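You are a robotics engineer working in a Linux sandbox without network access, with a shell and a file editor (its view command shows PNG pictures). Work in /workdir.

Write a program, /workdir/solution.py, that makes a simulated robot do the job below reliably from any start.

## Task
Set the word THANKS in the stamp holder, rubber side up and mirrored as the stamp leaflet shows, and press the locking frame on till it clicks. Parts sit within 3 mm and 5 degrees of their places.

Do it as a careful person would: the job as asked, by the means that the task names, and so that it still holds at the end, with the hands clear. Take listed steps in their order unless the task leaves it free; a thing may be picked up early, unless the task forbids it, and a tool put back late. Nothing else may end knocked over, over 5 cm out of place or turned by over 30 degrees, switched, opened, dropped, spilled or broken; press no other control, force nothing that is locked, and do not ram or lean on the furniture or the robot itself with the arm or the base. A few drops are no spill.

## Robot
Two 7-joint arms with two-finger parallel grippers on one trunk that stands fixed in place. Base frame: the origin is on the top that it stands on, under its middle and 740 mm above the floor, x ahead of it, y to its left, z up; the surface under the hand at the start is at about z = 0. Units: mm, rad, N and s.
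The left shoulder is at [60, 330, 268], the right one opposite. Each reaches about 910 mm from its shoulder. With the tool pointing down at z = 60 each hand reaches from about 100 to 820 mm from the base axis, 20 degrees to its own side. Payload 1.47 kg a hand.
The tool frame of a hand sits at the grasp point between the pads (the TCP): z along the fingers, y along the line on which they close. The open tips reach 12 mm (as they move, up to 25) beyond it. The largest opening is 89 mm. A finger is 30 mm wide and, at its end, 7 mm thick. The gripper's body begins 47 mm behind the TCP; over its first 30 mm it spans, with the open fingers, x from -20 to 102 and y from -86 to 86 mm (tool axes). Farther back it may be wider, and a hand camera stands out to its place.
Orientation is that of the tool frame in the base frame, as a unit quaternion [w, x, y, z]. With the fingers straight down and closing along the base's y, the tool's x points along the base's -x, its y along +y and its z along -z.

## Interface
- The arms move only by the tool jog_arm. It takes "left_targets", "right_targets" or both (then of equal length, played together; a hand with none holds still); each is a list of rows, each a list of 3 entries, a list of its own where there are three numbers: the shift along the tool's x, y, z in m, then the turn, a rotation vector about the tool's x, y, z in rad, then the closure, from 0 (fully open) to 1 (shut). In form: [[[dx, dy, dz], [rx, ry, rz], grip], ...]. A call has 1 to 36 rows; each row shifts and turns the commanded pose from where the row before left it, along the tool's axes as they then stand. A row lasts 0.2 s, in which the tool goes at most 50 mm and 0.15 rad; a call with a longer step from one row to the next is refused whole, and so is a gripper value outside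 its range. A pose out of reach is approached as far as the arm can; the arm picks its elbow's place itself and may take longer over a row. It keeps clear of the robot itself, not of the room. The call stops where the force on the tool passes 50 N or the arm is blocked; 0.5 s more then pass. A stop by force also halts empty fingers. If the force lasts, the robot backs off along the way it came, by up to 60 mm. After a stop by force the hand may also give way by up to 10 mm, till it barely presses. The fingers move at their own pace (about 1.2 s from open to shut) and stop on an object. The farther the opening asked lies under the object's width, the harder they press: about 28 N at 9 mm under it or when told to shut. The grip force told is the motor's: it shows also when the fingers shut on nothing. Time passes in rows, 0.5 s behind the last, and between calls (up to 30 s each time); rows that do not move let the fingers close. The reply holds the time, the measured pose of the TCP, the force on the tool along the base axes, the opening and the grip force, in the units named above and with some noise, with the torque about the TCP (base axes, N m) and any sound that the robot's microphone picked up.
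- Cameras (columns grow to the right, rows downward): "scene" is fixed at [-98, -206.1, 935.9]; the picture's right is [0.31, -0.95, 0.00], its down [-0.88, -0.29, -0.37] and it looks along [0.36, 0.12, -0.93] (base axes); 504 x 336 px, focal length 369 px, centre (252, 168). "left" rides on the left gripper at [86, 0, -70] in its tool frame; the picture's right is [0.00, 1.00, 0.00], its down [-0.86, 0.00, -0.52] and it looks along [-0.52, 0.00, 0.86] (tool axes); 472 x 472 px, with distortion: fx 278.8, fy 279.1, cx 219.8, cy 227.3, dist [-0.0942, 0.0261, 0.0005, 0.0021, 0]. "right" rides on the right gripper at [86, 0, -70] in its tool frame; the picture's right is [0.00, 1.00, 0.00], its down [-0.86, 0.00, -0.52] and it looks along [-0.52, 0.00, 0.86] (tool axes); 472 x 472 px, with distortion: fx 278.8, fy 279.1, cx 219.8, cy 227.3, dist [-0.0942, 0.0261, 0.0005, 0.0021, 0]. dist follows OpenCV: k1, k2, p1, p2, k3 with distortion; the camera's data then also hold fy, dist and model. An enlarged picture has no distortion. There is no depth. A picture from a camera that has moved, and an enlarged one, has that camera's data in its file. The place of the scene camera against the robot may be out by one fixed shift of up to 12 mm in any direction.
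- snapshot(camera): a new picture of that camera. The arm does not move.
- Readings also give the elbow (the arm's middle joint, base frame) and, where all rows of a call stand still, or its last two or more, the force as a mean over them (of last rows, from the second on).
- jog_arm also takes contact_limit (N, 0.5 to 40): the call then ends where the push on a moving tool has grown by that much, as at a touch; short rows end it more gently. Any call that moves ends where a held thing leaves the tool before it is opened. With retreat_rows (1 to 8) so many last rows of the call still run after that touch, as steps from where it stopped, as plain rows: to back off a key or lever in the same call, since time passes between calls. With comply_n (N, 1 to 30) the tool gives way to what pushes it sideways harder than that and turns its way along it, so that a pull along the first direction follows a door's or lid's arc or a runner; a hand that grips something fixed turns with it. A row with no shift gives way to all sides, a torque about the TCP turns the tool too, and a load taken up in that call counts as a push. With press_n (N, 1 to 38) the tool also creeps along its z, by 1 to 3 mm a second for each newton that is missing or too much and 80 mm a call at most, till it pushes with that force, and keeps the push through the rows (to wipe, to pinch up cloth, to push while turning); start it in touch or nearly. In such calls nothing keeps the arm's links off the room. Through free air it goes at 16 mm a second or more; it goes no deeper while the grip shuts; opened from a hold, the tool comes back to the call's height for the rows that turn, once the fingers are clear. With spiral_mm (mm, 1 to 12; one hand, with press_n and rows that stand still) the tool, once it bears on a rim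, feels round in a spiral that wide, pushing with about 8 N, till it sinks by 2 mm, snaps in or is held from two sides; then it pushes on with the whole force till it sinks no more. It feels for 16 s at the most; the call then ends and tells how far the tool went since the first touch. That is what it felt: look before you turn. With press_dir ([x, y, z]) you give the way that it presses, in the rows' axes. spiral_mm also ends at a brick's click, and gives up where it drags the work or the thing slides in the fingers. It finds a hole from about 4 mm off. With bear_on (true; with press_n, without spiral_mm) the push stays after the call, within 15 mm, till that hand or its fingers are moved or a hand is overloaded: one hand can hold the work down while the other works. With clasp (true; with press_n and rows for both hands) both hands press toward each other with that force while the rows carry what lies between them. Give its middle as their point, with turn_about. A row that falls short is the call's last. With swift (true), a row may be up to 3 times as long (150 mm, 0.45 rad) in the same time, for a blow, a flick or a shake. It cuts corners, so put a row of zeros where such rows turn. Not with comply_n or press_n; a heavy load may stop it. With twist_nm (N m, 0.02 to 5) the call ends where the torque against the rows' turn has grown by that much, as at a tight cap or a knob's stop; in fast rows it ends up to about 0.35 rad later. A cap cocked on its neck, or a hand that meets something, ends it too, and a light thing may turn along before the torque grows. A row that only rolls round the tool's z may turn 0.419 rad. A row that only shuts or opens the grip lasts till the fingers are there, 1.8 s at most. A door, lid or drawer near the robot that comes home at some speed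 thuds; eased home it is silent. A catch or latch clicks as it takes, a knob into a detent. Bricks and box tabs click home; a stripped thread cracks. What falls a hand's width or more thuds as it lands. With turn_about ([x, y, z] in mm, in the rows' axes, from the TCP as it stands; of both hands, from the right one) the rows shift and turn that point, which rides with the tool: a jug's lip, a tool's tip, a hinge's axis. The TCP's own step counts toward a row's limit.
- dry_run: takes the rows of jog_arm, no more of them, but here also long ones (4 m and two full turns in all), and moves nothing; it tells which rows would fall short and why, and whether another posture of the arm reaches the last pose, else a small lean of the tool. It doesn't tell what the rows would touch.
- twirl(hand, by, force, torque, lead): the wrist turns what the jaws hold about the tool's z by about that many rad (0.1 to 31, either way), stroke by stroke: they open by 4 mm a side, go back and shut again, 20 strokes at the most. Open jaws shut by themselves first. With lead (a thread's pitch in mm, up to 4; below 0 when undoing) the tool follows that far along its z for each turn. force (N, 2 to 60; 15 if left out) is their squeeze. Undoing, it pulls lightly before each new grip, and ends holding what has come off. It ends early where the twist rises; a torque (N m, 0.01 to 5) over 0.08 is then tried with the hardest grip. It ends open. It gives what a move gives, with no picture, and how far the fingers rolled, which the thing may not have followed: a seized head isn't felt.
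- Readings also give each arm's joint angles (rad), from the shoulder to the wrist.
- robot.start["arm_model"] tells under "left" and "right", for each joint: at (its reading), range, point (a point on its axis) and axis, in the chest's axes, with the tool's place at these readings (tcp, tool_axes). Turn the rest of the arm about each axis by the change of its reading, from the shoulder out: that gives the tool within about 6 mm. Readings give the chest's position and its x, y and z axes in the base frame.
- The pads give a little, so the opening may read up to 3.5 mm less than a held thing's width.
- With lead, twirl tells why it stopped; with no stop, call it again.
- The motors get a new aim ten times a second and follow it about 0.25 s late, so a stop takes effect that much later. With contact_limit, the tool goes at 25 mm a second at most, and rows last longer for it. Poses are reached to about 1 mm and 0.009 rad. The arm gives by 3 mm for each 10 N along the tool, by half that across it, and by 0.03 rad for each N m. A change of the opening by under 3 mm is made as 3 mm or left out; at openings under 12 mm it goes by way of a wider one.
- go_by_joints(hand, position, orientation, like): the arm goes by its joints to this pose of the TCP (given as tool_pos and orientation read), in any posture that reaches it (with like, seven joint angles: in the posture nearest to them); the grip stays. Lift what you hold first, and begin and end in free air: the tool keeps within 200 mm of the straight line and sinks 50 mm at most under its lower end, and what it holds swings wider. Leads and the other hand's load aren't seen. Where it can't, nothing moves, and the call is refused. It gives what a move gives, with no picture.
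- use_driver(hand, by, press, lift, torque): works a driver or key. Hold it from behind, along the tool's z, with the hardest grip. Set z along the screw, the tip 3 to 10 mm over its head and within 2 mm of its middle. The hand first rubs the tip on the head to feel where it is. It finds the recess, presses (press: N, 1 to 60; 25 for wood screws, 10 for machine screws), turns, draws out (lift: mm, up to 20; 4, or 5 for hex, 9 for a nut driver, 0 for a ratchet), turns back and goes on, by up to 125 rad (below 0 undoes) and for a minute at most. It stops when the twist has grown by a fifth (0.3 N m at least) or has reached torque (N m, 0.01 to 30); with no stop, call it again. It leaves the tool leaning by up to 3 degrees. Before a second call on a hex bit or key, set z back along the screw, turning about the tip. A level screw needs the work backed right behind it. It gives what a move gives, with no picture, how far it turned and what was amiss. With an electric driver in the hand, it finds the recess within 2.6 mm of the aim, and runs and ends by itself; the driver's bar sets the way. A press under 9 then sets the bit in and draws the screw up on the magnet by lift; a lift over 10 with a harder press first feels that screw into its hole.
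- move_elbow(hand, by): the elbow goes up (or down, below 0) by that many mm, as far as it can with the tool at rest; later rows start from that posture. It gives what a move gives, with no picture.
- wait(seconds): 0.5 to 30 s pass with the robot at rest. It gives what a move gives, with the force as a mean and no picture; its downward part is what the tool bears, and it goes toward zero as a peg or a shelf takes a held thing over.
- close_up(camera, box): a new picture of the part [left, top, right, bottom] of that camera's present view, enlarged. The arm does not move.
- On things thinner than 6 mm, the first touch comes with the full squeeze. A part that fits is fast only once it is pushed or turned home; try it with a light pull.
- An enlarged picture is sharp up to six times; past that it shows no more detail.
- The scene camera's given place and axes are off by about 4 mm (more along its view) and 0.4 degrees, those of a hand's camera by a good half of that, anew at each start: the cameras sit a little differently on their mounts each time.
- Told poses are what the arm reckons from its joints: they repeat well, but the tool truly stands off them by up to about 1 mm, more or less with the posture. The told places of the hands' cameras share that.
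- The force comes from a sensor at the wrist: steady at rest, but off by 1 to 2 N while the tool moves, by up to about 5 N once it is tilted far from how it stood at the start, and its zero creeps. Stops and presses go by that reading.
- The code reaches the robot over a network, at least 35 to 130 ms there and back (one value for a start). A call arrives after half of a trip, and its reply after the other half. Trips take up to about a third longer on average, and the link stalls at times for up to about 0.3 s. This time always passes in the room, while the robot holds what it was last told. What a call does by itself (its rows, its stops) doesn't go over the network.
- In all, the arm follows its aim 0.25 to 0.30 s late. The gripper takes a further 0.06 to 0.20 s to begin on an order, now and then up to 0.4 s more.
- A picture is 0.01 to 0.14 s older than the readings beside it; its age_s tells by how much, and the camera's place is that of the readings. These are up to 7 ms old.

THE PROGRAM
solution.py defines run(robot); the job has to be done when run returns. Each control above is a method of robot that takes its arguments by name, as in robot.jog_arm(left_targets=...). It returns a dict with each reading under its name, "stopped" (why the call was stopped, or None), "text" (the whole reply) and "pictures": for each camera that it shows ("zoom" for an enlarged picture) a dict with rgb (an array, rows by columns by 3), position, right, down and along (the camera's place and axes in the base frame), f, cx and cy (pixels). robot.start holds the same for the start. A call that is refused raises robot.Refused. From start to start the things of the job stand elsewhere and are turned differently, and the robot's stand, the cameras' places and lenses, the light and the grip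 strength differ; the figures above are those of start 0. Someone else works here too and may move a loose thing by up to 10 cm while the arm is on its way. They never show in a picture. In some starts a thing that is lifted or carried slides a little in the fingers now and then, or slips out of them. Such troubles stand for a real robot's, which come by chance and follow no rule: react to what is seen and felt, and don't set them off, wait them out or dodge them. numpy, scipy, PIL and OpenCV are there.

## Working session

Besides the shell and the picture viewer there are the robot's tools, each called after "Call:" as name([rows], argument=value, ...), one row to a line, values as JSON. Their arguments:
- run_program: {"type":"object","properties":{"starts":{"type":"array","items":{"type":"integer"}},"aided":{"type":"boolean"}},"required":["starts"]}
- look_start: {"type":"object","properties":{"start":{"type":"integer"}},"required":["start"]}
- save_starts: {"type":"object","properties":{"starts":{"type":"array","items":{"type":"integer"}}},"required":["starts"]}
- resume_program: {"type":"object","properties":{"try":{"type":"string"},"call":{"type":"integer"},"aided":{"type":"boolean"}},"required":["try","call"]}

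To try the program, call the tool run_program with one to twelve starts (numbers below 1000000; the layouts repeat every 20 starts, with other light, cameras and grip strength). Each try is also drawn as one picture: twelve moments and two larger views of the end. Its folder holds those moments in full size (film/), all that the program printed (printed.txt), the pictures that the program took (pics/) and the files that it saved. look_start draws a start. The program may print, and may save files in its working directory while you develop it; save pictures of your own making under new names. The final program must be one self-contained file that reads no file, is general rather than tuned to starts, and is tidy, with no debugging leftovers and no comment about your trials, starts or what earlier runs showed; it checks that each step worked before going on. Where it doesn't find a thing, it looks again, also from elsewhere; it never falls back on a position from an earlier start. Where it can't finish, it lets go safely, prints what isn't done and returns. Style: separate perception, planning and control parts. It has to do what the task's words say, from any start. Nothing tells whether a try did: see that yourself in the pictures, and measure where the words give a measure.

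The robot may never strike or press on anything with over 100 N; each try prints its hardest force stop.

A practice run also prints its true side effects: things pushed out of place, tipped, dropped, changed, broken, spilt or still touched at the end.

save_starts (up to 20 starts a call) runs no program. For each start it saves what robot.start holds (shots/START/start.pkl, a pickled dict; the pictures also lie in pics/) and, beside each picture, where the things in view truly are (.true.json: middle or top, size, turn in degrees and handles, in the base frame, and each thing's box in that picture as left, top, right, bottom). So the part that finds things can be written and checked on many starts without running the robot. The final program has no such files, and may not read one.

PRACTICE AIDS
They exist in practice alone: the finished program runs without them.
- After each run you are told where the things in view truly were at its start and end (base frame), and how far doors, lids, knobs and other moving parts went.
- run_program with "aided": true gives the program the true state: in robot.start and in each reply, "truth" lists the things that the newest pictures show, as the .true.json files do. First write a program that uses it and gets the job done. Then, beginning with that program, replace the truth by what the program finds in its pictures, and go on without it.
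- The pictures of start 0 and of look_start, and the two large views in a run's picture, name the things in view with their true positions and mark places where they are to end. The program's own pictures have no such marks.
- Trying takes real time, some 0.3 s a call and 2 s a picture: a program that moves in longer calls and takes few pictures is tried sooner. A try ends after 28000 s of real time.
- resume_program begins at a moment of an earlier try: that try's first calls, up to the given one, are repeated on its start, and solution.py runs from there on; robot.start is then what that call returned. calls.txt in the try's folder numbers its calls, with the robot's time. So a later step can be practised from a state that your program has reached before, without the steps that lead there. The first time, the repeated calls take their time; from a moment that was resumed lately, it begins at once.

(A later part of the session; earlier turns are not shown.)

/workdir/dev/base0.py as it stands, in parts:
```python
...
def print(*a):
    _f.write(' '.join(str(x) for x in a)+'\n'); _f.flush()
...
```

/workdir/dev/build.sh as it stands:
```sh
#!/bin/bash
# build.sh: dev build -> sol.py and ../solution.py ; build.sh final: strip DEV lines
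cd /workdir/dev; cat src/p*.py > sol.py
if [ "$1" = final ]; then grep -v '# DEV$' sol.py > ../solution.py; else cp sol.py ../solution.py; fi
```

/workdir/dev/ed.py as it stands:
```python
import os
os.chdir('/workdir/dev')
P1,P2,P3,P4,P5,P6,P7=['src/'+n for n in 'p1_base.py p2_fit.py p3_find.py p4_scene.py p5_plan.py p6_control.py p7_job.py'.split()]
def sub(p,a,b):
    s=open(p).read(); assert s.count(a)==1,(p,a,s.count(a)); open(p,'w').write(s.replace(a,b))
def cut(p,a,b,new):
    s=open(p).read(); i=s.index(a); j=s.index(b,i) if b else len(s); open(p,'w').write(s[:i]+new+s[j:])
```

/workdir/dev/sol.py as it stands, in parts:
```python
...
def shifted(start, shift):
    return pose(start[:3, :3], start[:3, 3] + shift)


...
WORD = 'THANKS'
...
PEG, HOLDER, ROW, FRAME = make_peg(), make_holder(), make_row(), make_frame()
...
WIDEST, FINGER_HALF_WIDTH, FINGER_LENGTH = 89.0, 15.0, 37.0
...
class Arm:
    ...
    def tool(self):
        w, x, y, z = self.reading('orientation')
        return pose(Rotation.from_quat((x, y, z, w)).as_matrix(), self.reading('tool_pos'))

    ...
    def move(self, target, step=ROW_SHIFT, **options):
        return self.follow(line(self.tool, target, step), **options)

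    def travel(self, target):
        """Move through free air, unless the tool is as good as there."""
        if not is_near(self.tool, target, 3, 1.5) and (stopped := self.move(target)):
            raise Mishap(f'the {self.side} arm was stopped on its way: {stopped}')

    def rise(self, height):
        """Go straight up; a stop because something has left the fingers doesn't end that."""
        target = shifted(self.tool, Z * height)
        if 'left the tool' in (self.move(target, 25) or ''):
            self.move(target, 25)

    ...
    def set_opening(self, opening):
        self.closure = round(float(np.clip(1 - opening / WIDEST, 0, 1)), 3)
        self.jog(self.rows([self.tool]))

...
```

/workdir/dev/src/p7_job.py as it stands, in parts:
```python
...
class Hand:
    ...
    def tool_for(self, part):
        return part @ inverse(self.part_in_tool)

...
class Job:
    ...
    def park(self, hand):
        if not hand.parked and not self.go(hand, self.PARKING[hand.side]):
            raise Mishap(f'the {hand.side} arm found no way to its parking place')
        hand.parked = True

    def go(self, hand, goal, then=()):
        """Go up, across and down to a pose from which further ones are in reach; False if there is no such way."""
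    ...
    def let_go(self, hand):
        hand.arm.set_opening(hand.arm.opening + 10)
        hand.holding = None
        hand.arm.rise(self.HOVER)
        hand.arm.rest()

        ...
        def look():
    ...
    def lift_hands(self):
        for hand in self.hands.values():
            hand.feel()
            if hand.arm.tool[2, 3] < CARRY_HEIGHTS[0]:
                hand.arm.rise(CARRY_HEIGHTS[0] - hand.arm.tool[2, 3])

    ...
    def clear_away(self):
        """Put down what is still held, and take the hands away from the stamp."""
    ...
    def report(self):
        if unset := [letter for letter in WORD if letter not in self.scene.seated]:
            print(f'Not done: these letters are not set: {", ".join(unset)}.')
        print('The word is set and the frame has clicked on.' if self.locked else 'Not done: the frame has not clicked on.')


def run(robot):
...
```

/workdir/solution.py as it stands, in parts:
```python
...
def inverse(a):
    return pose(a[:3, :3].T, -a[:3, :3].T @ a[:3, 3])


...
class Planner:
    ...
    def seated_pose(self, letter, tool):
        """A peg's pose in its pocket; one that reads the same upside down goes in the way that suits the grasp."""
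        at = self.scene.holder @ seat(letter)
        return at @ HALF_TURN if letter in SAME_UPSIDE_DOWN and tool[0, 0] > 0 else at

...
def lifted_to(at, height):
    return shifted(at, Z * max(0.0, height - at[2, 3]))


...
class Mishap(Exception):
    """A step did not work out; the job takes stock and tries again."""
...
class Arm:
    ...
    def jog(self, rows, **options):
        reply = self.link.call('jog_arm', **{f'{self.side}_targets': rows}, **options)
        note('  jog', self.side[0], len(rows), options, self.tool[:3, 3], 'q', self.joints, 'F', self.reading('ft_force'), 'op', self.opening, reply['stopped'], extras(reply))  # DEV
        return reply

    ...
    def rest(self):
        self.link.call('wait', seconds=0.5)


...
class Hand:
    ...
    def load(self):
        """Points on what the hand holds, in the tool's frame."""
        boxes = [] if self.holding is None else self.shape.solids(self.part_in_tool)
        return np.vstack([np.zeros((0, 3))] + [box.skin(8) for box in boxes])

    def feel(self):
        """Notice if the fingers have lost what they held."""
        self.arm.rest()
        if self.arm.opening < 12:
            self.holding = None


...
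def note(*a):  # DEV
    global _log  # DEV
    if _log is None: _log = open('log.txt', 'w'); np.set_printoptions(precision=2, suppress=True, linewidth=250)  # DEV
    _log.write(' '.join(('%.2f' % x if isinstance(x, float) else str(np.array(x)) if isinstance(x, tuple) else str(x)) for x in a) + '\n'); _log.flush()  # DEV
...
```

```bash
cd /workdir/dev; sed -n 301,708p src/p7_job.py; cat src/p9_dev.py
```

```text
        arm.set_opening(0)
        if not -4.5 < arm.opening - grasp.width < 3.5:
            shut_to = arm.opening
            arm.set_opening(max(grasp.opening, shut_to + 8))
            raise Mishap(f'the fingers shut to {shut_to} mm')
        hand.grip(name, part, purpose)
        if name is FRAME:
            self.scene.frame = None
        else:
            del self.scene.loose[name]
        arm.rise(self.HOVER)
        self.check_hold(hand)

    def check_hold(self, hand):
        """See how the held part lies in the fingers now; returns the views taken of it."""
        hand.feel()
        if hand.holding is None:
            raise Mishap('the part slipped out of the fingers')
        tool, blockers = hand.arm.tool, self.scene.blockers([BOARD])
        if hand.holding is FRAME:
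            shape, toward_camera = FRAME, np.sign(hand.part_in_tool[0, 0])
            views = [hand.camera.look(apply(hand.part, (toward_camera * x, 0, FRAME_HEIGHT)), 42) for x in (55, -20)]
        else:
            shape, blockers = LETTERED[hand.holding], blockers + finger_shade(tool, hand.arm.opening)
            views = [hand.camera.look(middle_of(hand.part), 30)]
        expected = hand.part if hand.part_in_camera is None else views[0].pose @ hand.part_in_camera
        fit = find_held(views, shape, tool, inverse(tool) @ expected, blockers)
        if shape is not FRAME and turned_round(views[0], hand.holding, fit.pose):
            fit = find_held(views, shape, tool, inverse(tool) @ fit.pose @ HALF_TURN, blockers)
        for view in views: snap(view, [(shape, fit.pose)], blockers)  # DEV
        dump('held', [pack(v) for v in views], 'F' if hand.holding is FRAME else hand.holding, tool, inverse(tool) @ expected, vars(self.scene), fit.pose)  # DEV
        note('held', apply(inverse(tool), fit.pose[:3, 3]) - apply(inverse(tool), expected[:3, 3]), turn_vector(inverse(tool) @ fit.pose @ inverse(expected) @ tool) / DEG, round(fit.support, 2), fit.count)  # DEV
        if fit.support < 0.55:
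            hand.purpose = 'drop'
            raise Mishap('the held part does not lie in the fingers as it should')
        hand.part_in_tool, hand.part_in_camera = inverse(tool) @ fit.pose, inverse(views[0].pose) @ fit.pose
        return views

    def let_go(self, hand):
        hand.arm.set_opening(hand.arm.opening + 10)
        hand.holding = None
        hand.arm.rise(self.HOVER)
        hand.arm.rest()

    def set_down(self, hand):
        """Put the held part down on a free place: a peg as its grasp was meant for, the frame where it came from."""
        name, arm = hand.holding, hand.arm
        self.bring_in(hand)
        if name is FRAME:
            places = self.planner.frame_places(hand.taken_from, over=hand.part_in_tool[2, 2] > 0)
        else:
            grasp = Grasp(hand.side, inverse(hand.part_in_tool), arm.opening, arm.opening + 10)
            kinds = (False, True) if hand.purpose == 'lay' else (True, False)
            places = itertools.chain.from_iterable(self.planner.places(name, grasp, upright) for upright in kinds)
        for place in itertools.islice(places, 60):
            tool = hand.tool_for(place)
            if self.go(hand, shifted(tool, Z * 45), then=[tool]):
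                break
            self.planner.rule_out(hand.side, tool, 12, 9)
        else:
            raise Mishap('no free place is in reach')
        note('set down', hand.purpose, place[:3, 3])  # DEV
        if hand.purpose != 'drop':
            self.check_hold(hand)
        tool = hand.tool_for(place)
        arm.travel(shifted(tool, Z * 40))
        if not arm.move(shifted(tool, Z * 6), 5, contact_limit=5):
            arm.move(shifted(tool, -Z * 12), 2, contact_limit=4)
        self.let_go(hand)
        if name is FRAME:
            self.scene.frame = place
        else:
            self.scene.loose[name] = settled(place)
            self.planner.laid_at.append(place)

    # ---- Fitting parts together

    def look_at_holder(self, hand):
        """Measure the held part and the holder in the same pictures."""
        views = self.check_hold(hand)
        if hand.holding is not FRAME:
            views.append(hand.camera.look(apply(self.scene.holder, (0, 0, HOLDER_HEIGHT)), 100))
        if not self.refit_holder(views, self.scene.holder, hand.shape.solids(hand.part, 0.7)):
            raise Mishap('the holder is no longer where it was')

    def line_up(self, hand, goal, corners, tolerance):
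        """Bring the held part to a pose as finely as the joints allow: they move in small jumps, so go on till it fits."""
        arm = hand.arm
        for tries in range(14):
            miss = apply(inverse(goal) @ hand.part, corners) - corners
            lateral = np.abs(miss[:, :2]).max()
            if lateral < tolerance * (1 + 0.1 * tries) and np.abs(miss[:, 2]).max() < 0.9:
                break
            target = blend(arm.tool, hand.tool_for(goal), 0.65 if lateral < 1 else 1.0)
            start = lifted_to(shifted(arm.tool, Z * 1.5), target[2, 3])
            if stopped := arm.follow([start, *line(start, lifted_to(target, start[2, 3])), target]):
                raise Mishap(f'the part was stopped while it was lined up: {stopped}')
            arm.rest()
        note('lined up', tries, miss.mean(0), lateral)  # DEV

    def sink_in(self, hand, seat_now, depth, corners, tolerance):
        """Lower the held part into a seat that it has to enter a depth above; False if it keeps landing on the rim."""
        arm = hand.arm

        def over_rim(height):
            return shifted(seat_now(), Z * (depth + height))

        def height():
            return apply(inverse(seat_now()), hand.part[:3, 3])[2]

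        if arm.move(hand.tool_for(over_rim(4)), 5, contact_limit=4):
            arm.rise(6)
        for dither in self.DITHER:
            self.look_at_holder(hand)
            self.line_up(hand, over_rim(2) @ pose(at=(*dither, 0)), corners, tolerance)
            arm.move(shifted(arm.tool, -Z * (height() + 2)), 2, contact_limit=3.5)
            note('PLUNGE', dither, apply(inverse(seat_now()), hand.part[:3, 3]))  # DEV
            if 3 < height() < depth - 3:
                arm.move(shifted(arm.tool, -Z * (height() + 2)), 2, contact_limit=8)
                note('PUSH', apply(inverse(seat_now()), hand.part[:3, 3]))  # DEV
            if height() < 5:
                return True
            arm.rise(depth + 4 - height())
        return False

    # ---- The steps

    def fetch(self, letter):
        """Pick a letter's peg up; where it is hemmed in, pick a neighbour up instead, to move it aside."""
        loose = self.scene.loose
        if letter not in loose:
            raise Mishap(f'the {letter} was not found')
        if self.take_peg(letter, due=True):
            return
        dump('nograsp', vars(self.scene), letter, dict(self.planner.ruled_out))  # DEV
        self.planner.ruled_out.clear()
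        for distance, other in sorted((gap(at, loose[letter])[0], other) for other, at in loose.items()):
            if distance < 170 and other not in {letter, *self.moved_aside} and self.take_peg(other, due=False):
                self.moved_aside.add(other)
                return
        raise Mishap(f'no grasp was found for the {letter}')

    def take_peg(self, letter, due):
        """Pick a peg up after a close look; False if there is no grasp for it."""
        scene = self.scene
        for _ in range(4):
            peg = scene.loose[letter]
            purpose, grasp = self.hover_for(self.planner.peg_grasps(letter, due), peg)
            if grasp is None:
                return False
            view = self.hands[grasp.hand].camera.look(middle_of(peg), 40)
            dump('peg', pack(view), letter, middle_of(peg), vars(scene))  # DEV
            fit = find_peg(view, letter, middle_of(peg), scene, peg)
            if fit is None:
                raise Mishap(f'the {letter} is no longer where it was')
            seen = fit.pose
            if letter in SAME_UPSIDE_DOWN or not stands(seen):
                seen = min((seen, seen @ HALF_TURN), key=lambda at: gap(at, peg)[1])
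            scene.loose[letter] = seen
            note('hover', letter, purpose, grasp.hand, 'tip', apply(grasp.tool, (0, 0, 25)), 'tool z', (seen @ grasp.tool)[:3, 2], seen[:3, 3], gap(seen, peg), round(fit.support, 2)); snap(view, [(PEG, seen)])  # DEV
            if is_near(seen, peg, 6, 12) and np.isfinite(self.planner.hand_cost(
                    grasp.hand, seen @ grasp.tool, grasp.opening, self.planner.relief([letter]))):
                self.take(letter, grasp, seen, purpose)
                return True
        raise Mishap(f'the {letter} could not be pinned down')

    def insert_peg(self, hand):
        """Lower the held peg into its pocket, let go of it and see that it sits."""
        letter, scene = hand.holding, self.scene

        def seat_now():
            return self.planner.seated_pose(letter, inverse(hand.part_in_tool))

        if not self.go(hand, hand.tool_for(shifted(seat_now(), Z * 44)), then=[hand.tool_for(seat_now())]):
            hand.purpose = 'stand'
            return
        self.look_at_holder(hand)
        room = self.planner.room_in_row(letter, inverse(hand.part_in_tool))
        note('room', room, self.planner.foot_seen(inverse(hand.part_in_tool)))  # DEV
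        if room < 0.8:
            hand.purpose = 'stand'
            return
        hand.arm.travel(hand.tool_for(shifted(seat_now(), Z * 40)))
        if not self.sink_in(hand, seat_now, POCKET_DEPTH, PEG_CORNERS[:8:2], 0.17):
            hand.purpose = 'stand'
            return
        self.let_go(hand)
        scene.seated.add(letter)
        self.check_seats([letter])

    def check_seats(self, letters):
        """See from where the hand is that pegs sit in their pockets."""
        scene, camera = self.scene, self.worker.camera
        views = [camera.look(apply(scene.holder, (0, 0, HOLDER_HEIGHT)), 100)]
        views += [camera.look(middle_of(scene.holder @ seat(letter)), 35) for letter in letters]
        if not self.refit_holder(views, scene.holder):
            self.word_checked = False
        astray = {letter for letter, view in zip(letters, views[1:]) if not is_seated(view, letter, scene)}
        if astray:
            dump('seat', pack(views[0]), pack(views[1]), vars(scene), letters[0])  # DEV
            scene.seated -= astray
            raise Mishap(f'not properly in the holder: {", ".join(sorted(astray))}')

    def check_word(self):
        """Look along the whole row before the frame goes on."""
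        hand, scene = self.worker, self.scene
        self.bring_in(hand)
        hand.arm.set_opening(WIDEST)
        top = apply(scene.holder, (0, 0, HOLDER_HEIGHT))
        if not self.go(hand, hand.camera.tool_facing(top, scene.holder[:3, :3] @ tool_axes(np.pi), 200)):
            raise Mishap('there is no way to look at the word')
        hand.arm.rest()
        self.check_seats(WORD)
        self.word_checked = True

    def fetch_frame(self):
        """Pick the frame up after a close look; where the fingers have no room for that, drag it clear."""
        scene = self.scene
        if scene.frame is None:
            raise Mishap('the frame was not found')
        if lies_flat(scene.frame) and scene.frame[2, 2] < 0:
            self.bring_in(self.hands[HELPER])
        for _ in range(3):
            frame = scene.frame
            purpose, grasp = self.hover_for(self.planner.frame_grasps(frame), frame)
            if grasp is None:
                self.planner.ruled_out.clear()
                raise Mishap('no grasp was found for the frame')
            note('hover frame', purpose, grasp.hand, grasp.tool[:3, 3], grasp.opening)  # DEV
            if not self.refit_frame([self.hands[grasp.hand].camera.look(frame[:3, 3], 110)], frame, 0.7):
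                raise Mishap('the frame is no longer where it was')
            if is_near(scene.frame, frame, 5, 5):
                return self.drag_frame(grasp) if purpose == 'drag' else self.take(FRAME, grasp, scene.frame, purpose)
        raise Mishap('the frame could not be pinned down')

    def drag_frame(self, hook):
        """Put the shut fingertips into the frame's window and draw it aside."""
        arm, frame = self.hands[hook.hand].arm, self.scene.frame
        tool = frame @ hook.tool
        arm.travel(tool @ pose(at=-Z * 28))
        arm.move(tool, 4, contact_limit=4)
        note('HOOK', gap(arm.tool, tool), hook.tool[:3, 3])  # DEV
        if gap(arm.tool, tool)[0] < 3:
            arm.follow(self.planner.drag(frame, tool), contact_limit=8)
        else:
            self.planner.rule_out(hook.hand, tool, 8, 9)
        arm.move(arm.tool @ pose(at=-Z * 30))
        self.word_checked = False
        self.take_stock()

    def hand_over(self, giver):
        """Turn the frame face up by passing it to the other hand."""
        taker = next(hand for hand in self.hands.values() if hand is not giver)
        back, width = pose(at=-Z * 70), 2 * FRAME_HALF[1]
        giver.purpose = 'lay'
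        taker.arm.set_opening(width + 24)
        giving, taking = self.planner.meeting(giver.side, giver.part_in_tool)
        if not (self.go(giver, giving @ back, then=[giving]) and self.go(taker, taking @ back, then=[taking])):
            raise Mishap('the hands found no way to meet')
        giver.arm.travel(giving)
        self.check_hold(giver)
        taking = giver.arm.tool @ inverse(giving) @ self.planner.meeting(giver.side, giver.part_in_tool)[1]
        if not taker.arm.move(taking, 5, contact_limit=5):
            taker.arm.set_opening(0)
        passed = abs(taker.arm.opening - width) < 4
        leaver = giver if passed else taker
        note('PASSED', passed, taker.arm.opening)  # DEV
        if passed:
            taker.grip(FRAME, giver.part, 'lay')
            taker.taken_from, giver.holding = giver.taken_from, None
        leaver.arm.set_opening(width + 24)
        leaver.arm.travel(leaver.arm.tool @ back @ back)
        taker.arm.travel(taker.arm.tool @ pose(at=-Z * 40))

    def lay_frame_on(self, hand):
        """Lower the held frame around the pegs and let go of it."""
        scene, depth = self.scene, PEG_BODY_TOP - POCKET_DEPTH + 1.5

        def seat_now():
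            at = scene.holder @ FRAME_SEAT
            return at if hand.part_in_tool[0, 0] < 0 else at @ HALF_TURN

        hand.purpose = 'lay'
        if not self.go(hand, hand.tool_for(shifted(seat_now(), Z * (depth + 20))), then=[hand.tool_for(seat_now())]):
            return
        self.check_hold(hand)
        hand.arm.travel(hand.tool_for(shifted(seat_now(), Z * (depth + 18))))
        if self.sink_in(hand, seat_now, depth, FRAME_CORNERS, 0.3):
            scene.frame = hand.part
            self.let_go(hand)

    def press_frame(self):
        """Press on both long sides of the frame with the fingertips till it clicks."""
        scene, hand = self.scene, self.worker
        arm, clicks = hand.arm, self.link.clicks

        def pressing():
            return scene.holder @ FRAME_SEAT @ pose(tool_axes(np.pi), (0, 0, FRAME_HEIGHT + finger_reach(PRESS_OPENING)))

        def look():
            arm.rest()
            views = [hand.camera.look(apply(scene.holder, (x, 0, HOLDER_HEIGHT)), 55) for x in (-45, 45)]
            dump('frameon', [pack(view) for view in views], vars(scene))  # DEV
            if not (self.refit_holder(views, scene.holder)
                    and self.refit_frame(views, scene.holder @ FRAME_SEAT, 0.65) and scene.frame_height() < 6):
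                raise Mishap('the frame does not lie around the pegs')
            note('frame height', scene.frame_height())  # DEV

        arm.set_opening(WIDEST)
        above = shifted(pressing(), Z * 70)
        if is_near(arm.tool, above, 70, 30):
            arm.travel(above)
        elif not self.go(hand, above, then=[pressing()]):
            raise Mishap('the frame is out of reach')
        look()
        arm.set_opening(PRESS_OPENING)
        arm.travel(shifted(pressing(), Z * 28))
        arm.move(shifted(pressing(), -Z * 3), 3, contact_limit=4)
        note('TOUCH frame', apply(inverse(pressing()), arm.tool[:3, 3]))  # DEV
        if gap(arm.tool, pressing())[0] > 7:
            raise Mishap('the fingers did not come down on the frame')
        for force in (24, 28, 33, 38):
            arm.jog(arm.rows([arm.tool] * 8), press_n=force)
            note('PRESS', force, apply(inverse(pressing()), arm.tool[:3, 3]), self.link.clicks)  # DEV
            if self.link.clicks > clicks:
                self.locked = True
                break
        arm.rise(70)
        arm.set_opening(WIDEST)
        look()
        if not self.locked:
            raise Mishap('the frame did not click')

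    # ---- The whole

    def advance(self):
        """Take the next step toward the finished stamp."""
        scene = self.scene
        hand = next((hand for hand in self.hands.values() if hand.holding is not None), None)
        letter = next((letter for letter in WORD if letter not in scene.seated), None)
        if hand and hand.purpose == 'flip':
            self.hand_over(hand)
        elif hand and hand.purpose != 'insert':
            self.set_down(hand)
        elif hand:
            (self.lay_frame_on if hand.holding is FRAME else self.insert_peg)(hand)
        elif letter:
            self.fetch(letter)
        elif not self.word_checked:
            self.check_word()
        elif scene.frame_height() > 6:
            self.fetch_frame()
        else:
            self.press_frame()

    def lift_hands(self):
        for hand in self.hands.values():
            hand.feel()
            if hand.arm.tool[2, 3] < CARRY_HEIGHTS[0]:
                hand.arm.rise(CARRY_HEIGHTS[0] - hand.arm.tool[2, 3])

    def take_stock(self):
        """Get clear of the things, and see where they are now."""
        self.lift_hands()
        for hand in self.hands.values():
            if hand.holding is FRAME:
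                self.set_down(hand)
        self.survey()

    def work(self):
        self.back_off()
        steps, unsure = collections.Counter(), True
        while not self.locked and steps[len(self.scene.seated)] < self.STEPS_PER_PART:
            steps[len(self.scene.seated)] += 1
            try:
                if unsure:
                    self.take_stock()
                    unsure = False
                self.advance()
            except Mishap as mishap:
                note('MISHAP', mishap)  # DEV
                print(str(mishap)[:150])  # DEV
                steps[len(self.scene.seated)] += 2
                unsure = True

    def clear_away(self):
        """Put down what is still held, and take the hands away from the stamp."""
        self.lift_hands()
        for hand in self.hands.values():
            if hand.holding is not None:
                hand.purpose = 'drop'
                self.set_down(hand)
            self.park(hand)

    def report(self):
        if unset := [letter for letter in WORD if letter not in self.scene.seated]:
            print(f'Not done: these letters are not set: {", ".join(unset)}.')
        print('The word is set and the frame has clicked on.' if self.locked else 'Not done: the frame has not clicked on.')


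def run(robot):
    job = Job(robot)
    for part in (job.work, job.clear_away):
        try:
            part()
        except Mishap as mishap:
            print(f'Stopped: {mishap}.')
    job.report()
_log = None  # DEV
def note(*a):  # DEV
    global _log  # DEV
    if _log is None: _log = open('log.txt', 'w'); np.set_printoptions(precision=2, suppress=True, linewidth=250)  # DEV
    _log.write(' '.join(('%.2f' % x if isinstance(x, float) else str(np.array(x)) if isinstance(x, tuple) else str(x)) for x in a) + '\n'); _log.flush()  # DEV
def extras(r):  # DEV
    return ' / '.join(l for l in r['text'].split('\n') if l and not l.startswith(('left_', 'right_', 'chest', 'clock', 'right joints', 'left joints', 'stopped in row')))[:300]  # DEV
_snaps = 0  # DEV
def snap(view, things, blockers=()):  # DEV
    global _snaps  # DEV
    im = np.clip(view.rgb, 0, 255).astype('u1')[:, :, ::-1].copy()  # DEV
    for shape, at in things:  # DEV
        w = apply(at, shape.edges_seen(apply(inverse(at), view.eye))[0]); w = w[view.shows(w, blockers=blockers)]  # DEV
        for q in view.project(w): cv2.circle(im, (int(q[0] * 16), int(q[1] * 16)), 14, (255, 255, 0), -1, cv2.LINE_AA, 4)  # DEV
    cv2.imwrite('snap%03d.jpg' % _snaps, im); note('  snap', _snaps); _snaps += 1  # DEV
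_dumps = 0  # DEV
def dump(name, *things):  # DEV
    global _dumps  # DEV
    import pickle  # DEV
    if _dumps < 200: pickle.dump(things, open('%s%03d.pkl' % (name, _dumps), 'wb'))  # DEV
    _dumps += 1  # DEV
def pack(view):  # DEV
    return dict(png=cv2.imencode('.png', np.clip(view.rgb + 0.5, 0, 255).astype('u1'))[1], told=view.told, pose=view.pose, f=view.f, centre=view.centre, blockers=[(b.half, b.pose) for b in view.blockers])  # DEV
def unpack(d):  # DEV
    v = View(dict(right=d['told'][:3, 0], down=d['told'][:3, 1], along=d['told'][:3, 2], position=d['told'][:3, 3], f=d['f'], cx=d['centre'][0] + 0.5, cy=d['centre'][1] + 0.5, rgb=cv2.imdecode(d['png'], 1)), blockers=[Box(-h, h, at) for h, at in d['blockers']])  # DEV
    v.pose = d['pose']; return v  # DEV
```

```bash
cd /workdir/dev; grep -h "frame height\|^PRESS\|TOUCH frame" ../runs/02[5-8]_*/log.txt | paste - - - - | head -30; cat ed.sh; cat x_common.py x_drop.py; cat exp.sh
```

```text
frame height 1.23	TOUCH frame [-0.32 -0.23 -1.5 ]	PRESS 24 [0.47 1.67 0.2 ] 1	frame height 0.03
frame height 2.08	TOUCH frame [-0.1  -0.05 -2.76]	PRESS 24 [ 1.3   1.35 -0.66] 1	frame height 0.89
frame height 1.68	TOUCH frame [ 0.45  0.31 -1.88]	PRESS 24 [ 1.25  2.41 -0.39] 1	frame height 0.65
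frame height 1.21	TOUCH frame [-0.06  0.25 -1.8 ]	PRESS 24 [ 0.54  0.44 -0.3 ] 1	frame height 0.22
frame height 0.86	TOUCH frame [-0.3  -0.14 -1.46]	PRESS 24 [1.1  1.05 0.25] 1	frame height -0.45
frame height 2.30	TOUCH frame [ 0.58  0.42 -2.54]	PRESS 24 [ 1.38  2.73 -0.65] 1	frame height 0.69
frame height 1.05	TOUCH frame [-0.52  0.07 -1.37]	PRESS 24 [0.88 1.88 0.23] 1	frame height -0.20
frame height 1.67	TOUCH frame [ 0.01  0.12 -3.25]	PRESS 24 [ 1.01  0.62 -1.45] 1	frame height 0.70
frame height 1.04	TOUCH frame [-0.09 -0.3  -1.13]	PRESS 24 [0.81 2.   0.07] 1	frame height -0.01
frame height 1.62	TOUCH frame [ 0.67  0.99 -1.81]	PRESS 24 [ 1.79  2.68 -0.02] 1	frame height 0.53
frame height 1.12	TOUCH frame [ 0.75  0.22 -1.8 ]	PRESS 24 [ 2.26  0.9  -0.2 ] 1	frame height -0.27
frame height 1.48	TOUCH frame [-0.36  0.48 -1.55]	PRESS 24 [ 0.83  1.38 -0.25] 1	frame height 0.32
frame height 1.56	TOUCH frame [ 0.51  0.42 -2.18]	PRESS 24 [ 1.63  2.42 -0.48] 1	frame height -0.05
frame height 1.78	TOUCH frame [ 0.12  0.64 -1.94]	PRESS 24 [ 1.03  1.23 -0.24] 1	frame height 0.59
frame height 1.07	TOUCH frame [ 0.51  0.82 -1.4 ]	PRESS 24 [0.89 2.83 0.4 ] 1	frame height -0.16
frame height 1.73	TOUCH frame [ 0.43  0.2  -2.21]	PRESS 24 [ 1.13 -0.2  -0.61] 1	frame height 0.49
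frame height 1.54	TOUCH frame [ 0.39  0.49 -1.4 ]	PRESS 24 [1.88 2.3  0.3 ] 1	frame height -0.18
frame height 1.22	TOUCH frame [ 0.97  0.24 -1.5 ]	PRESS 24 [2.18 1.53 0.6 ] 1	frame height 0.07
frame height 1.40	TOUCH frame [ 0.15  0.2  -1.7 ]	PRESS 24 [1.23 1.91 0.  ] 1	frame height 0.24
frame height 1.65	TOUCH frame [ 0.25  0.76 -2.52]	PRESS 24 [ 1.45  2.46 -0.92] 1	frame height 0.72
#!/bin/bash
# ed.sh < script : run an edit script with ed.py helpers, then build
cd /workdir/dev; { echo 'from ed import *'; cat; } > _e.py && python3 _e.py && ./build.sh

ARM_MODEL = {'left': {'at': [0.67632, -0.33266, -0.26861, 2.14588, -0.08901, 1.31755, -2.69863], 'range': [[-3.05433, 3.05433], [-2.02458, 2.05949], [-3.05433, 3.05433], [-0.05236, 3.15905], [-3.05433, 3.05433], [-1.65806, 3.10669], [-3.05433, 3.05433]], 'point': [[60.0, 330.0, 0.0], [60.0, 330.0, 0.0], [-14.6, 389.9, 277.0], [31.4, 370.8, 293.5], [351.3, 226.2, 282.6], [351.3, 226.2, 282.6], [419.9, 193.5, 185.7]], 'axis': [[0.0, 0.0, -1.0], [0.6259, 0.7799, 0.0], [0.2547, -0.2044, -0.9452], [0.4079, 0.9089, -0.0867], [-0.8743, 0.4162, 0.2499], [0.4297, 0.903, -0.0006], [-0.0004, 0.0008, 1.0]], 'slides': [False, False, False, False, False, False, False], 'tcp': [420.0, 193.4, 35.9], 'tool_axes': [[-1.0, 0.0011, -0.0004], [0.0011, 1.0, -0.0008], [0.0004, -0.0008, -1.0]]}, 'right': {'at': [1.04859, -0.48642, -0.39968, 2.16334, -0.18326, 1.43309, -2.42304], 'range': [[-3.05433, 3.05433], [-2.02458, 2.05949], [-3.05433, 3.05433], [-0.05236, 3.15905], [-3.05433, 3.05433], [-1.65806, 3.10669], [-3.05433, 3.05433]], 'point': [[60.0, -330.0, 0.0], [60.0, -330.0, 0.0], [-8.3, -448.7, 259.1], [30.7, -421.8, 281.7], [303.7, -202.9, 310.4], [303.7, -202.9, 310.4], [361.0, -152.8, 213.4]], 'axis': [[0.0, 0.0, 1.0], [-0.8667, 0.4988,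 0.0], [-0.2332, -0.4051, 0.8841], [-0.6268, 0.7577, 0.1819], [0.747, 0.6507, -0.1366], [-0.6567, 0.7541, 0.0013], [-0.0003, 0.0015, -1.0]], 'slides': [False, False, False, False, False, False, False], 'tcp': [361.0, -152.6, 63.6], 'tool_axes': [[-1.0, 0.002, 0.0003], [0.002, 1.0, 0.0015], [-0.0003, 0.0015, -1.0]]}}
def resumed_job(robot, cls=None):
    robot.start.setdefault('arm_model', ARM_MODEL)
    robot.start['pictures'] = {side: robot.snapshot(camera=side)['pictures'][side] for side in ('left', 'right')}
    job = (cls or Job)(robot)
    job.scene.seated = set(WORD)
    job.hands[HELPER].parked = True
    return job
def true_frame(job):
    for t in job.link.readings.get('truth', []):
        if 'frame' in t['name']: return t
def drop_frame(job, offset, along=0.0, speed=30.0):
    hand, scene = job.worker, job.scene
    arm = hand.arm
    arm.travel(lifted_to(arm.tool, 105))
    goal = hand.tool_for(scene.holder @ FRAME_SEAT @ pose(at=(along, offset, 0)) @ (np.eye(4) if hand.part_in_tool[0, 0] < 0 else HALF_TURN))
    goal[2, 3] = 105
    way = unit((scene.holder[:3, 3] - arm.tool[:3, 3]) * (1, 1, 0))
    arm.travel(shifted(goal, -way * speed * 2))
    rows = arm.rows([shifted(goal, way * speed * k) for k in (-1, 0, 1)])
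    for row in rows[1:]: row[2] = 0.3
    arm.closure = 0.3
    arm.jog(rows)
    hand.holding = None
class DropJob(Job):
    drops = 5
    def lay_frame_on(self, hand):
        import random, time
        if self.drops == 0: return Job.lay_frame_on(self, hand)
        self.drops -= 1
        rng = random.Random(time.time())
        offset, along, speed = rng.uniform(0, 38), rng.uniform(-20, 20), rng.uniform(3, 25)
        drop_frame(self, offset, along, speed)
        hand.arm.rise(80); hand.arm.rest(); hand.camera.look()
        t = true_frame(self)
        print('DROP', round(offset), round(along), round(speed), t and (t['centre'], t['yaw'], t['tilt'])); note('DROP', t)
        raise Mishap('dropped')
def run(robot):
    job = resumed_job(robot, DropJob)
    job.STEPS_PER_PART = 60
    scene = job.scene
    scene.holder = level_pose(309, 0, MAT_TOP, -np.pi/2); scene.board = level_pose(327, 0, 0, -np.pi/2)
    job.back_off = lambda: None
    job.work(); job.report()
#!/bin/bash
cd /workdir/dev; ./build.sh; cat $1 >> ../solution.py
```

```bash
cd /workdir/dev; cp -r src src_bak_ctx6a; ./ed.sh <<'E'
sub(P7, """            if self.link.clicks > clicks:
                self.locked = True
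                break
        arm.rise(70)
        arm.set_opening(WIDEST)
        look()
        if not self.locked:
""", """            if self.link.clicks > clicks:
                break
        arm.rise(70)
        arm.set_opening(WIDEST)
        self.locked = self.link.clicks > clicks
        look()
        if not self.locked:
""")
sub(P7, """    def set_down(self, hand):
        \"\"\"Put the held part down on a free place: a peg as its grasp was meant for, the frame where it came from.\"\"\"
""", """    def lower_and_let_go(self, hand, tool):
        \"\"\"Bring the tool straight down toward a pose till the held part touches something, and let go.\"\"\"
        arm = hand.arm
        arm.travel(shifted(tool, Z * 40))
        if not arm.move(shifted(tool, Z * 6), 5, contact_limit=5):
            arm.move(shifted(tool, -Z * 12), 2, contact_limit=4)
        self.let_go(hand)

    def set_down(self, hand):
        \"\"\"Put the held part down on a free place: a peg as its grasp was meant for, the frame where it came from.\"\"\"
""")
sub(P7, """        tool = hand.tool_for(place)
        arm.travel(shifted(tool, Z * 40))
        if not arm.move(shifted(tool, Z * 6), 5, contact_limit=5):
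            arm.move(shifted(tool, -Z * 12), 2, contact_limit=4)
        self.let_go(hand)
        if name is FRAME:
""", """        self.lower_and_let_go(hand, hand.tool_for(place))
        if name is FRAME:
""")
cut(P7, "    def clear_away(self):", "    def report(self):", '''    def empty_hands(self):
        """Put down what is still held: on a free place, or else on whatever lies under it."""
        self.lift_hands()
        for hand in self.hands.values():
            if hand.holding is not None:
                hand.purpose = 'drop'
                try:
                    self.set_down(hand)
                except Mishap:
                    hand.arm.move(shifted(hand.arm.tool, -Z * hand.arm.tool[2, 3]), 5, contact_limit=4)
                    self.let_go(hand)

    def withdraw(self):
        """Take the hands away from the stamp."""
        self.lift_hands()
        for hand in self.hands.values():
            self.park(hand)

''')
cut(P7, "def run(robot):", "    job.report()", '''def run(robot):
    job = Job(robot)
    for stage in (job.work, job.empty_hands, job.withdraw):
        try:
            stage()
        except Exception as error:  # whatever went wrong, the hands still have to let go and get clear
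            import traceback; traceback.print_exc()  # DEV
            print(f'Stopped: {error}')
''')
E
tail -75 src/p7_job.py; cat ed.py
```

```text
            self.set_down(hand)
        elif hand:
            (self.lay_frame_on if hand.holding is FRAME else self.insert_peg)(hand)
        elif letter:
            self.fetch(letter)
        elif not self.word_checked:
            self.check_word()
        elif scene.frame_height() > 6:
            self.fetch_frame()
        else:
            self.press_frame()

    def lift_hands(self):
        for hand in self.hands.values():
            hand.feel()
            if hand.arm.tool[2, 3] < CARRY_HEIGHTS[0]:
                hand.arm.rise(CARRY_HEIGHTS[0] - hand.arm.tool[2, 3])

    def take_stock(self):
        """Get clear of the things, and see where they are now."""
        self.lift_hands()
        for hand in self.hands.values():
            if hand.holding is FRAME:
                self.set_down(hand)
        self.survey()

    def work(self):
        self.back_off()
        steps, unsure = collections.Counter(), True
        while not self.locked and steps[len(self.scene.seated)] < self.STEPS_PER_PART:
            steps[len(self.scene.seated)] += 1
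            try:
                if unsure:
                    self.take_stock()
                    unsure = False
                self.advance()
            except Mishap as mishap:
                note('MISHAP', mishap)  # DEV
                print(str(mishap)[:150])  # DEV
                steps[len(self.scene.seated)] += 2
                unsure = True

    def empty_hands(self):
        """Put down what is still held: on a free place, or else on whatever lies under it."""
        self.lift_hands()
        for hand in self.hands.values():
            if hand.holding is not None:
                hand.purpose = 'drop'
                try:
                    self.set_down(hand)
                except Mishap:
                    hand.arm.move(shifted(hand.arm.tool, -Z * hand.arm.tool[2, 3]), 5, contact_limit=4)
                    self.let_go(hand)

    def withdraw(self):
        """Take the hands away from the stamp."""
        self.lift_hands()
        for hand in self.hands.values():
            self.park(hand)

    def report(self):
        if unset := [letter for letter in WORD if letter not in self.scene.seated]:
            print(f'Not done: these letters are not set: {", ".join(unset)}.')
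        print('The word is set and the frame has clicked on.' if self.locked else 'Not done: the frame has not clicked on.')


def run(robot):
    job = Job(robot)
    for stage in (job.work, job.empty_hands, job.withdraw):
        try:
            stage()
        except Exception as error:  # whatever went wrong, the hands still have to let go and get clear
            import traceback; traceback.print_exc()  # DEV
            print(f'Stopped: {error}')
    job.report()
import os
os.chdir('/workdir/dev')
P1,P2,P3,P4,P5,P6,P7=['src/'+n for n in 'p1_base.py p2_fit.py p3_find.py p4_scene.py p5_plan.py p6_control.py p7_job.py'.split()]
def sub(p,a,b):
    s=open(p).read(); assert s.count(a)==1,(p,a,s.count(a)); open(p,'w').write(s.replace(a,b))
def cut(p,a,b,new):
    s=open(p).read(); i=s.index(a); j=s.index(b,i) if b else len(s); open(p,'w').write(s[:i]+new+s[j:])
```

```bash
cd /workdir/dev; cat > x_pegdrop.py <<'E'

import random, time
class DropJob(Job):
    left = 6
    rng = random.Random(time.time())
    def insert_peg(self, hand):
        rng, arm = self.rng, hand.arm
        if self.left == 0 or rng.random() < 0.45: return Job.insert_peg(self, hand)
        self.left -= 1
        letter = hand.holding
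        mode = rng.choice(['here', 'way', 'way', 'over'])
        seat_at = self.planner.seated_pose(letter, inverse(hand.part_in_tool))
        if mode == 'here':
            goal = lifted_to(arm.tool, 105)
            arm.travel(goal)
        else:
            goal = hand.tool_for(shifted(seat_at, Z * 44))
            if mode == 'way':
                share = rng.uniform(0.2, 1.0)
                goal[:2, 3] = arm.tool[:2, 3] + share * (goal[:2, 3] - arm.tool[:2, 3]); goal[2, 3] = 125
            else:
                goal[:2, 3] += [rng.uniform(-8, 8), rng.uniform(-8, 8)]; goal[2, 3] += 12
            if not self.go(hand, goal): return Job.insert_peg(self, hand)
        way = np.array([rng.uniform(-1, 1), rng.uniform(-1, 1), 0]) * (3 if mode == 'over' else 12)
        rows = arm.rows([shifted(arm.tool, way * k) for k in (1, 2, 3)])
        for row in rows: row[2] = 0.55
        arm.closure = 0.55
        arm.jog(rows)
        arm.rise(40); arm.set_opening(0); arm.rest(); hand.camera.look()
        t = [t for t in self.link.readings.get('truth', []) if t['name'].split()[-1].upper() == letter or ' %s ' % letter in t['name']]
        t = t and (t[0]['centre'], t[0]['tilt'])
        print('DROP', letter, mode, t); note('DROP', letter, mode, t)
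        hand.feel()
        raise Mishap('dropped')
def run(robot):
    job = DropJob(robot)
    for stage in (job.work, job.empty_hands, job.withdraw):
        stage()
    job.report()
E
./exp.sh x_pegdrop.py; python3 -c "import ast;ast.parse(open('/workdir/solution.py').read())"; python3 - <<'E'
import json,glob
f=sorted(glob.glob('/workdir/shots/0/**/*.true.json',recursive=True))[0]
for t in json.load(open(f)) if isinstance(json.load(open(f)),list) else json.load(open(f))['things']: print(t['name'], list(t)[:8])
E
```

```text
pink letter peg ['name', 'centre', 'size', 'yaw', 'tilt', 'foot_top_z']
yellow letter peg ['name', 'centre', 'size', 'yaw', 'tilt', 'foot_top_z']
green letter peg ['name', 'centre', 'size', 'yaw', 'tilt', 'foot_top_z', 'box']
blue letter peg ['name', 'centre', 'size', 'yaw', 'tilt', 'foot_top_z']
orange letter peg ['name', 'centre', 'size', 'yaw', 'tilt', 'foot_top_z']
purple letter peg ['name', 'centre', 'size', 'yaw', 'tilt', 'foot_top_z']
locking frame ['name', 'centre', 'size', 'yaw', 'tilt', 'foot_top_z', 'box']
stamp leaflet ['name', 'centre', 'size', 'yaw', 'tilt', 'foot_top_z', 'box']
stamp holder ['name', 'centre', 'size', 'yaw', 'tilt', 'foot_top_z', 'box']
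stamp project board ['name', 'centre', 'size', 'yaw', 'tilt', 'foot_top_z', 'box']
red twine spool ['name', 'centre', 'size', 'yaw', 'tilt', 'foot_top_z']
```

```bash
cd /workdir/dev; python3 - <<'E'
s=open('x_pegdrop.py').read()
s=s.replace("""if t['name'].split()[-1].upper() == letter or ' %s ' % letter in t['name']]""","""if t['name'].startswith(dict(zip(WORD, 'pink yellow green blue orange purple'.split()))[letter] + ' letter')]""")
open('x_pegdrop.py','w').write(s)
E
./exp.sh x_pegdrop.py
```

```text
(no output)
```

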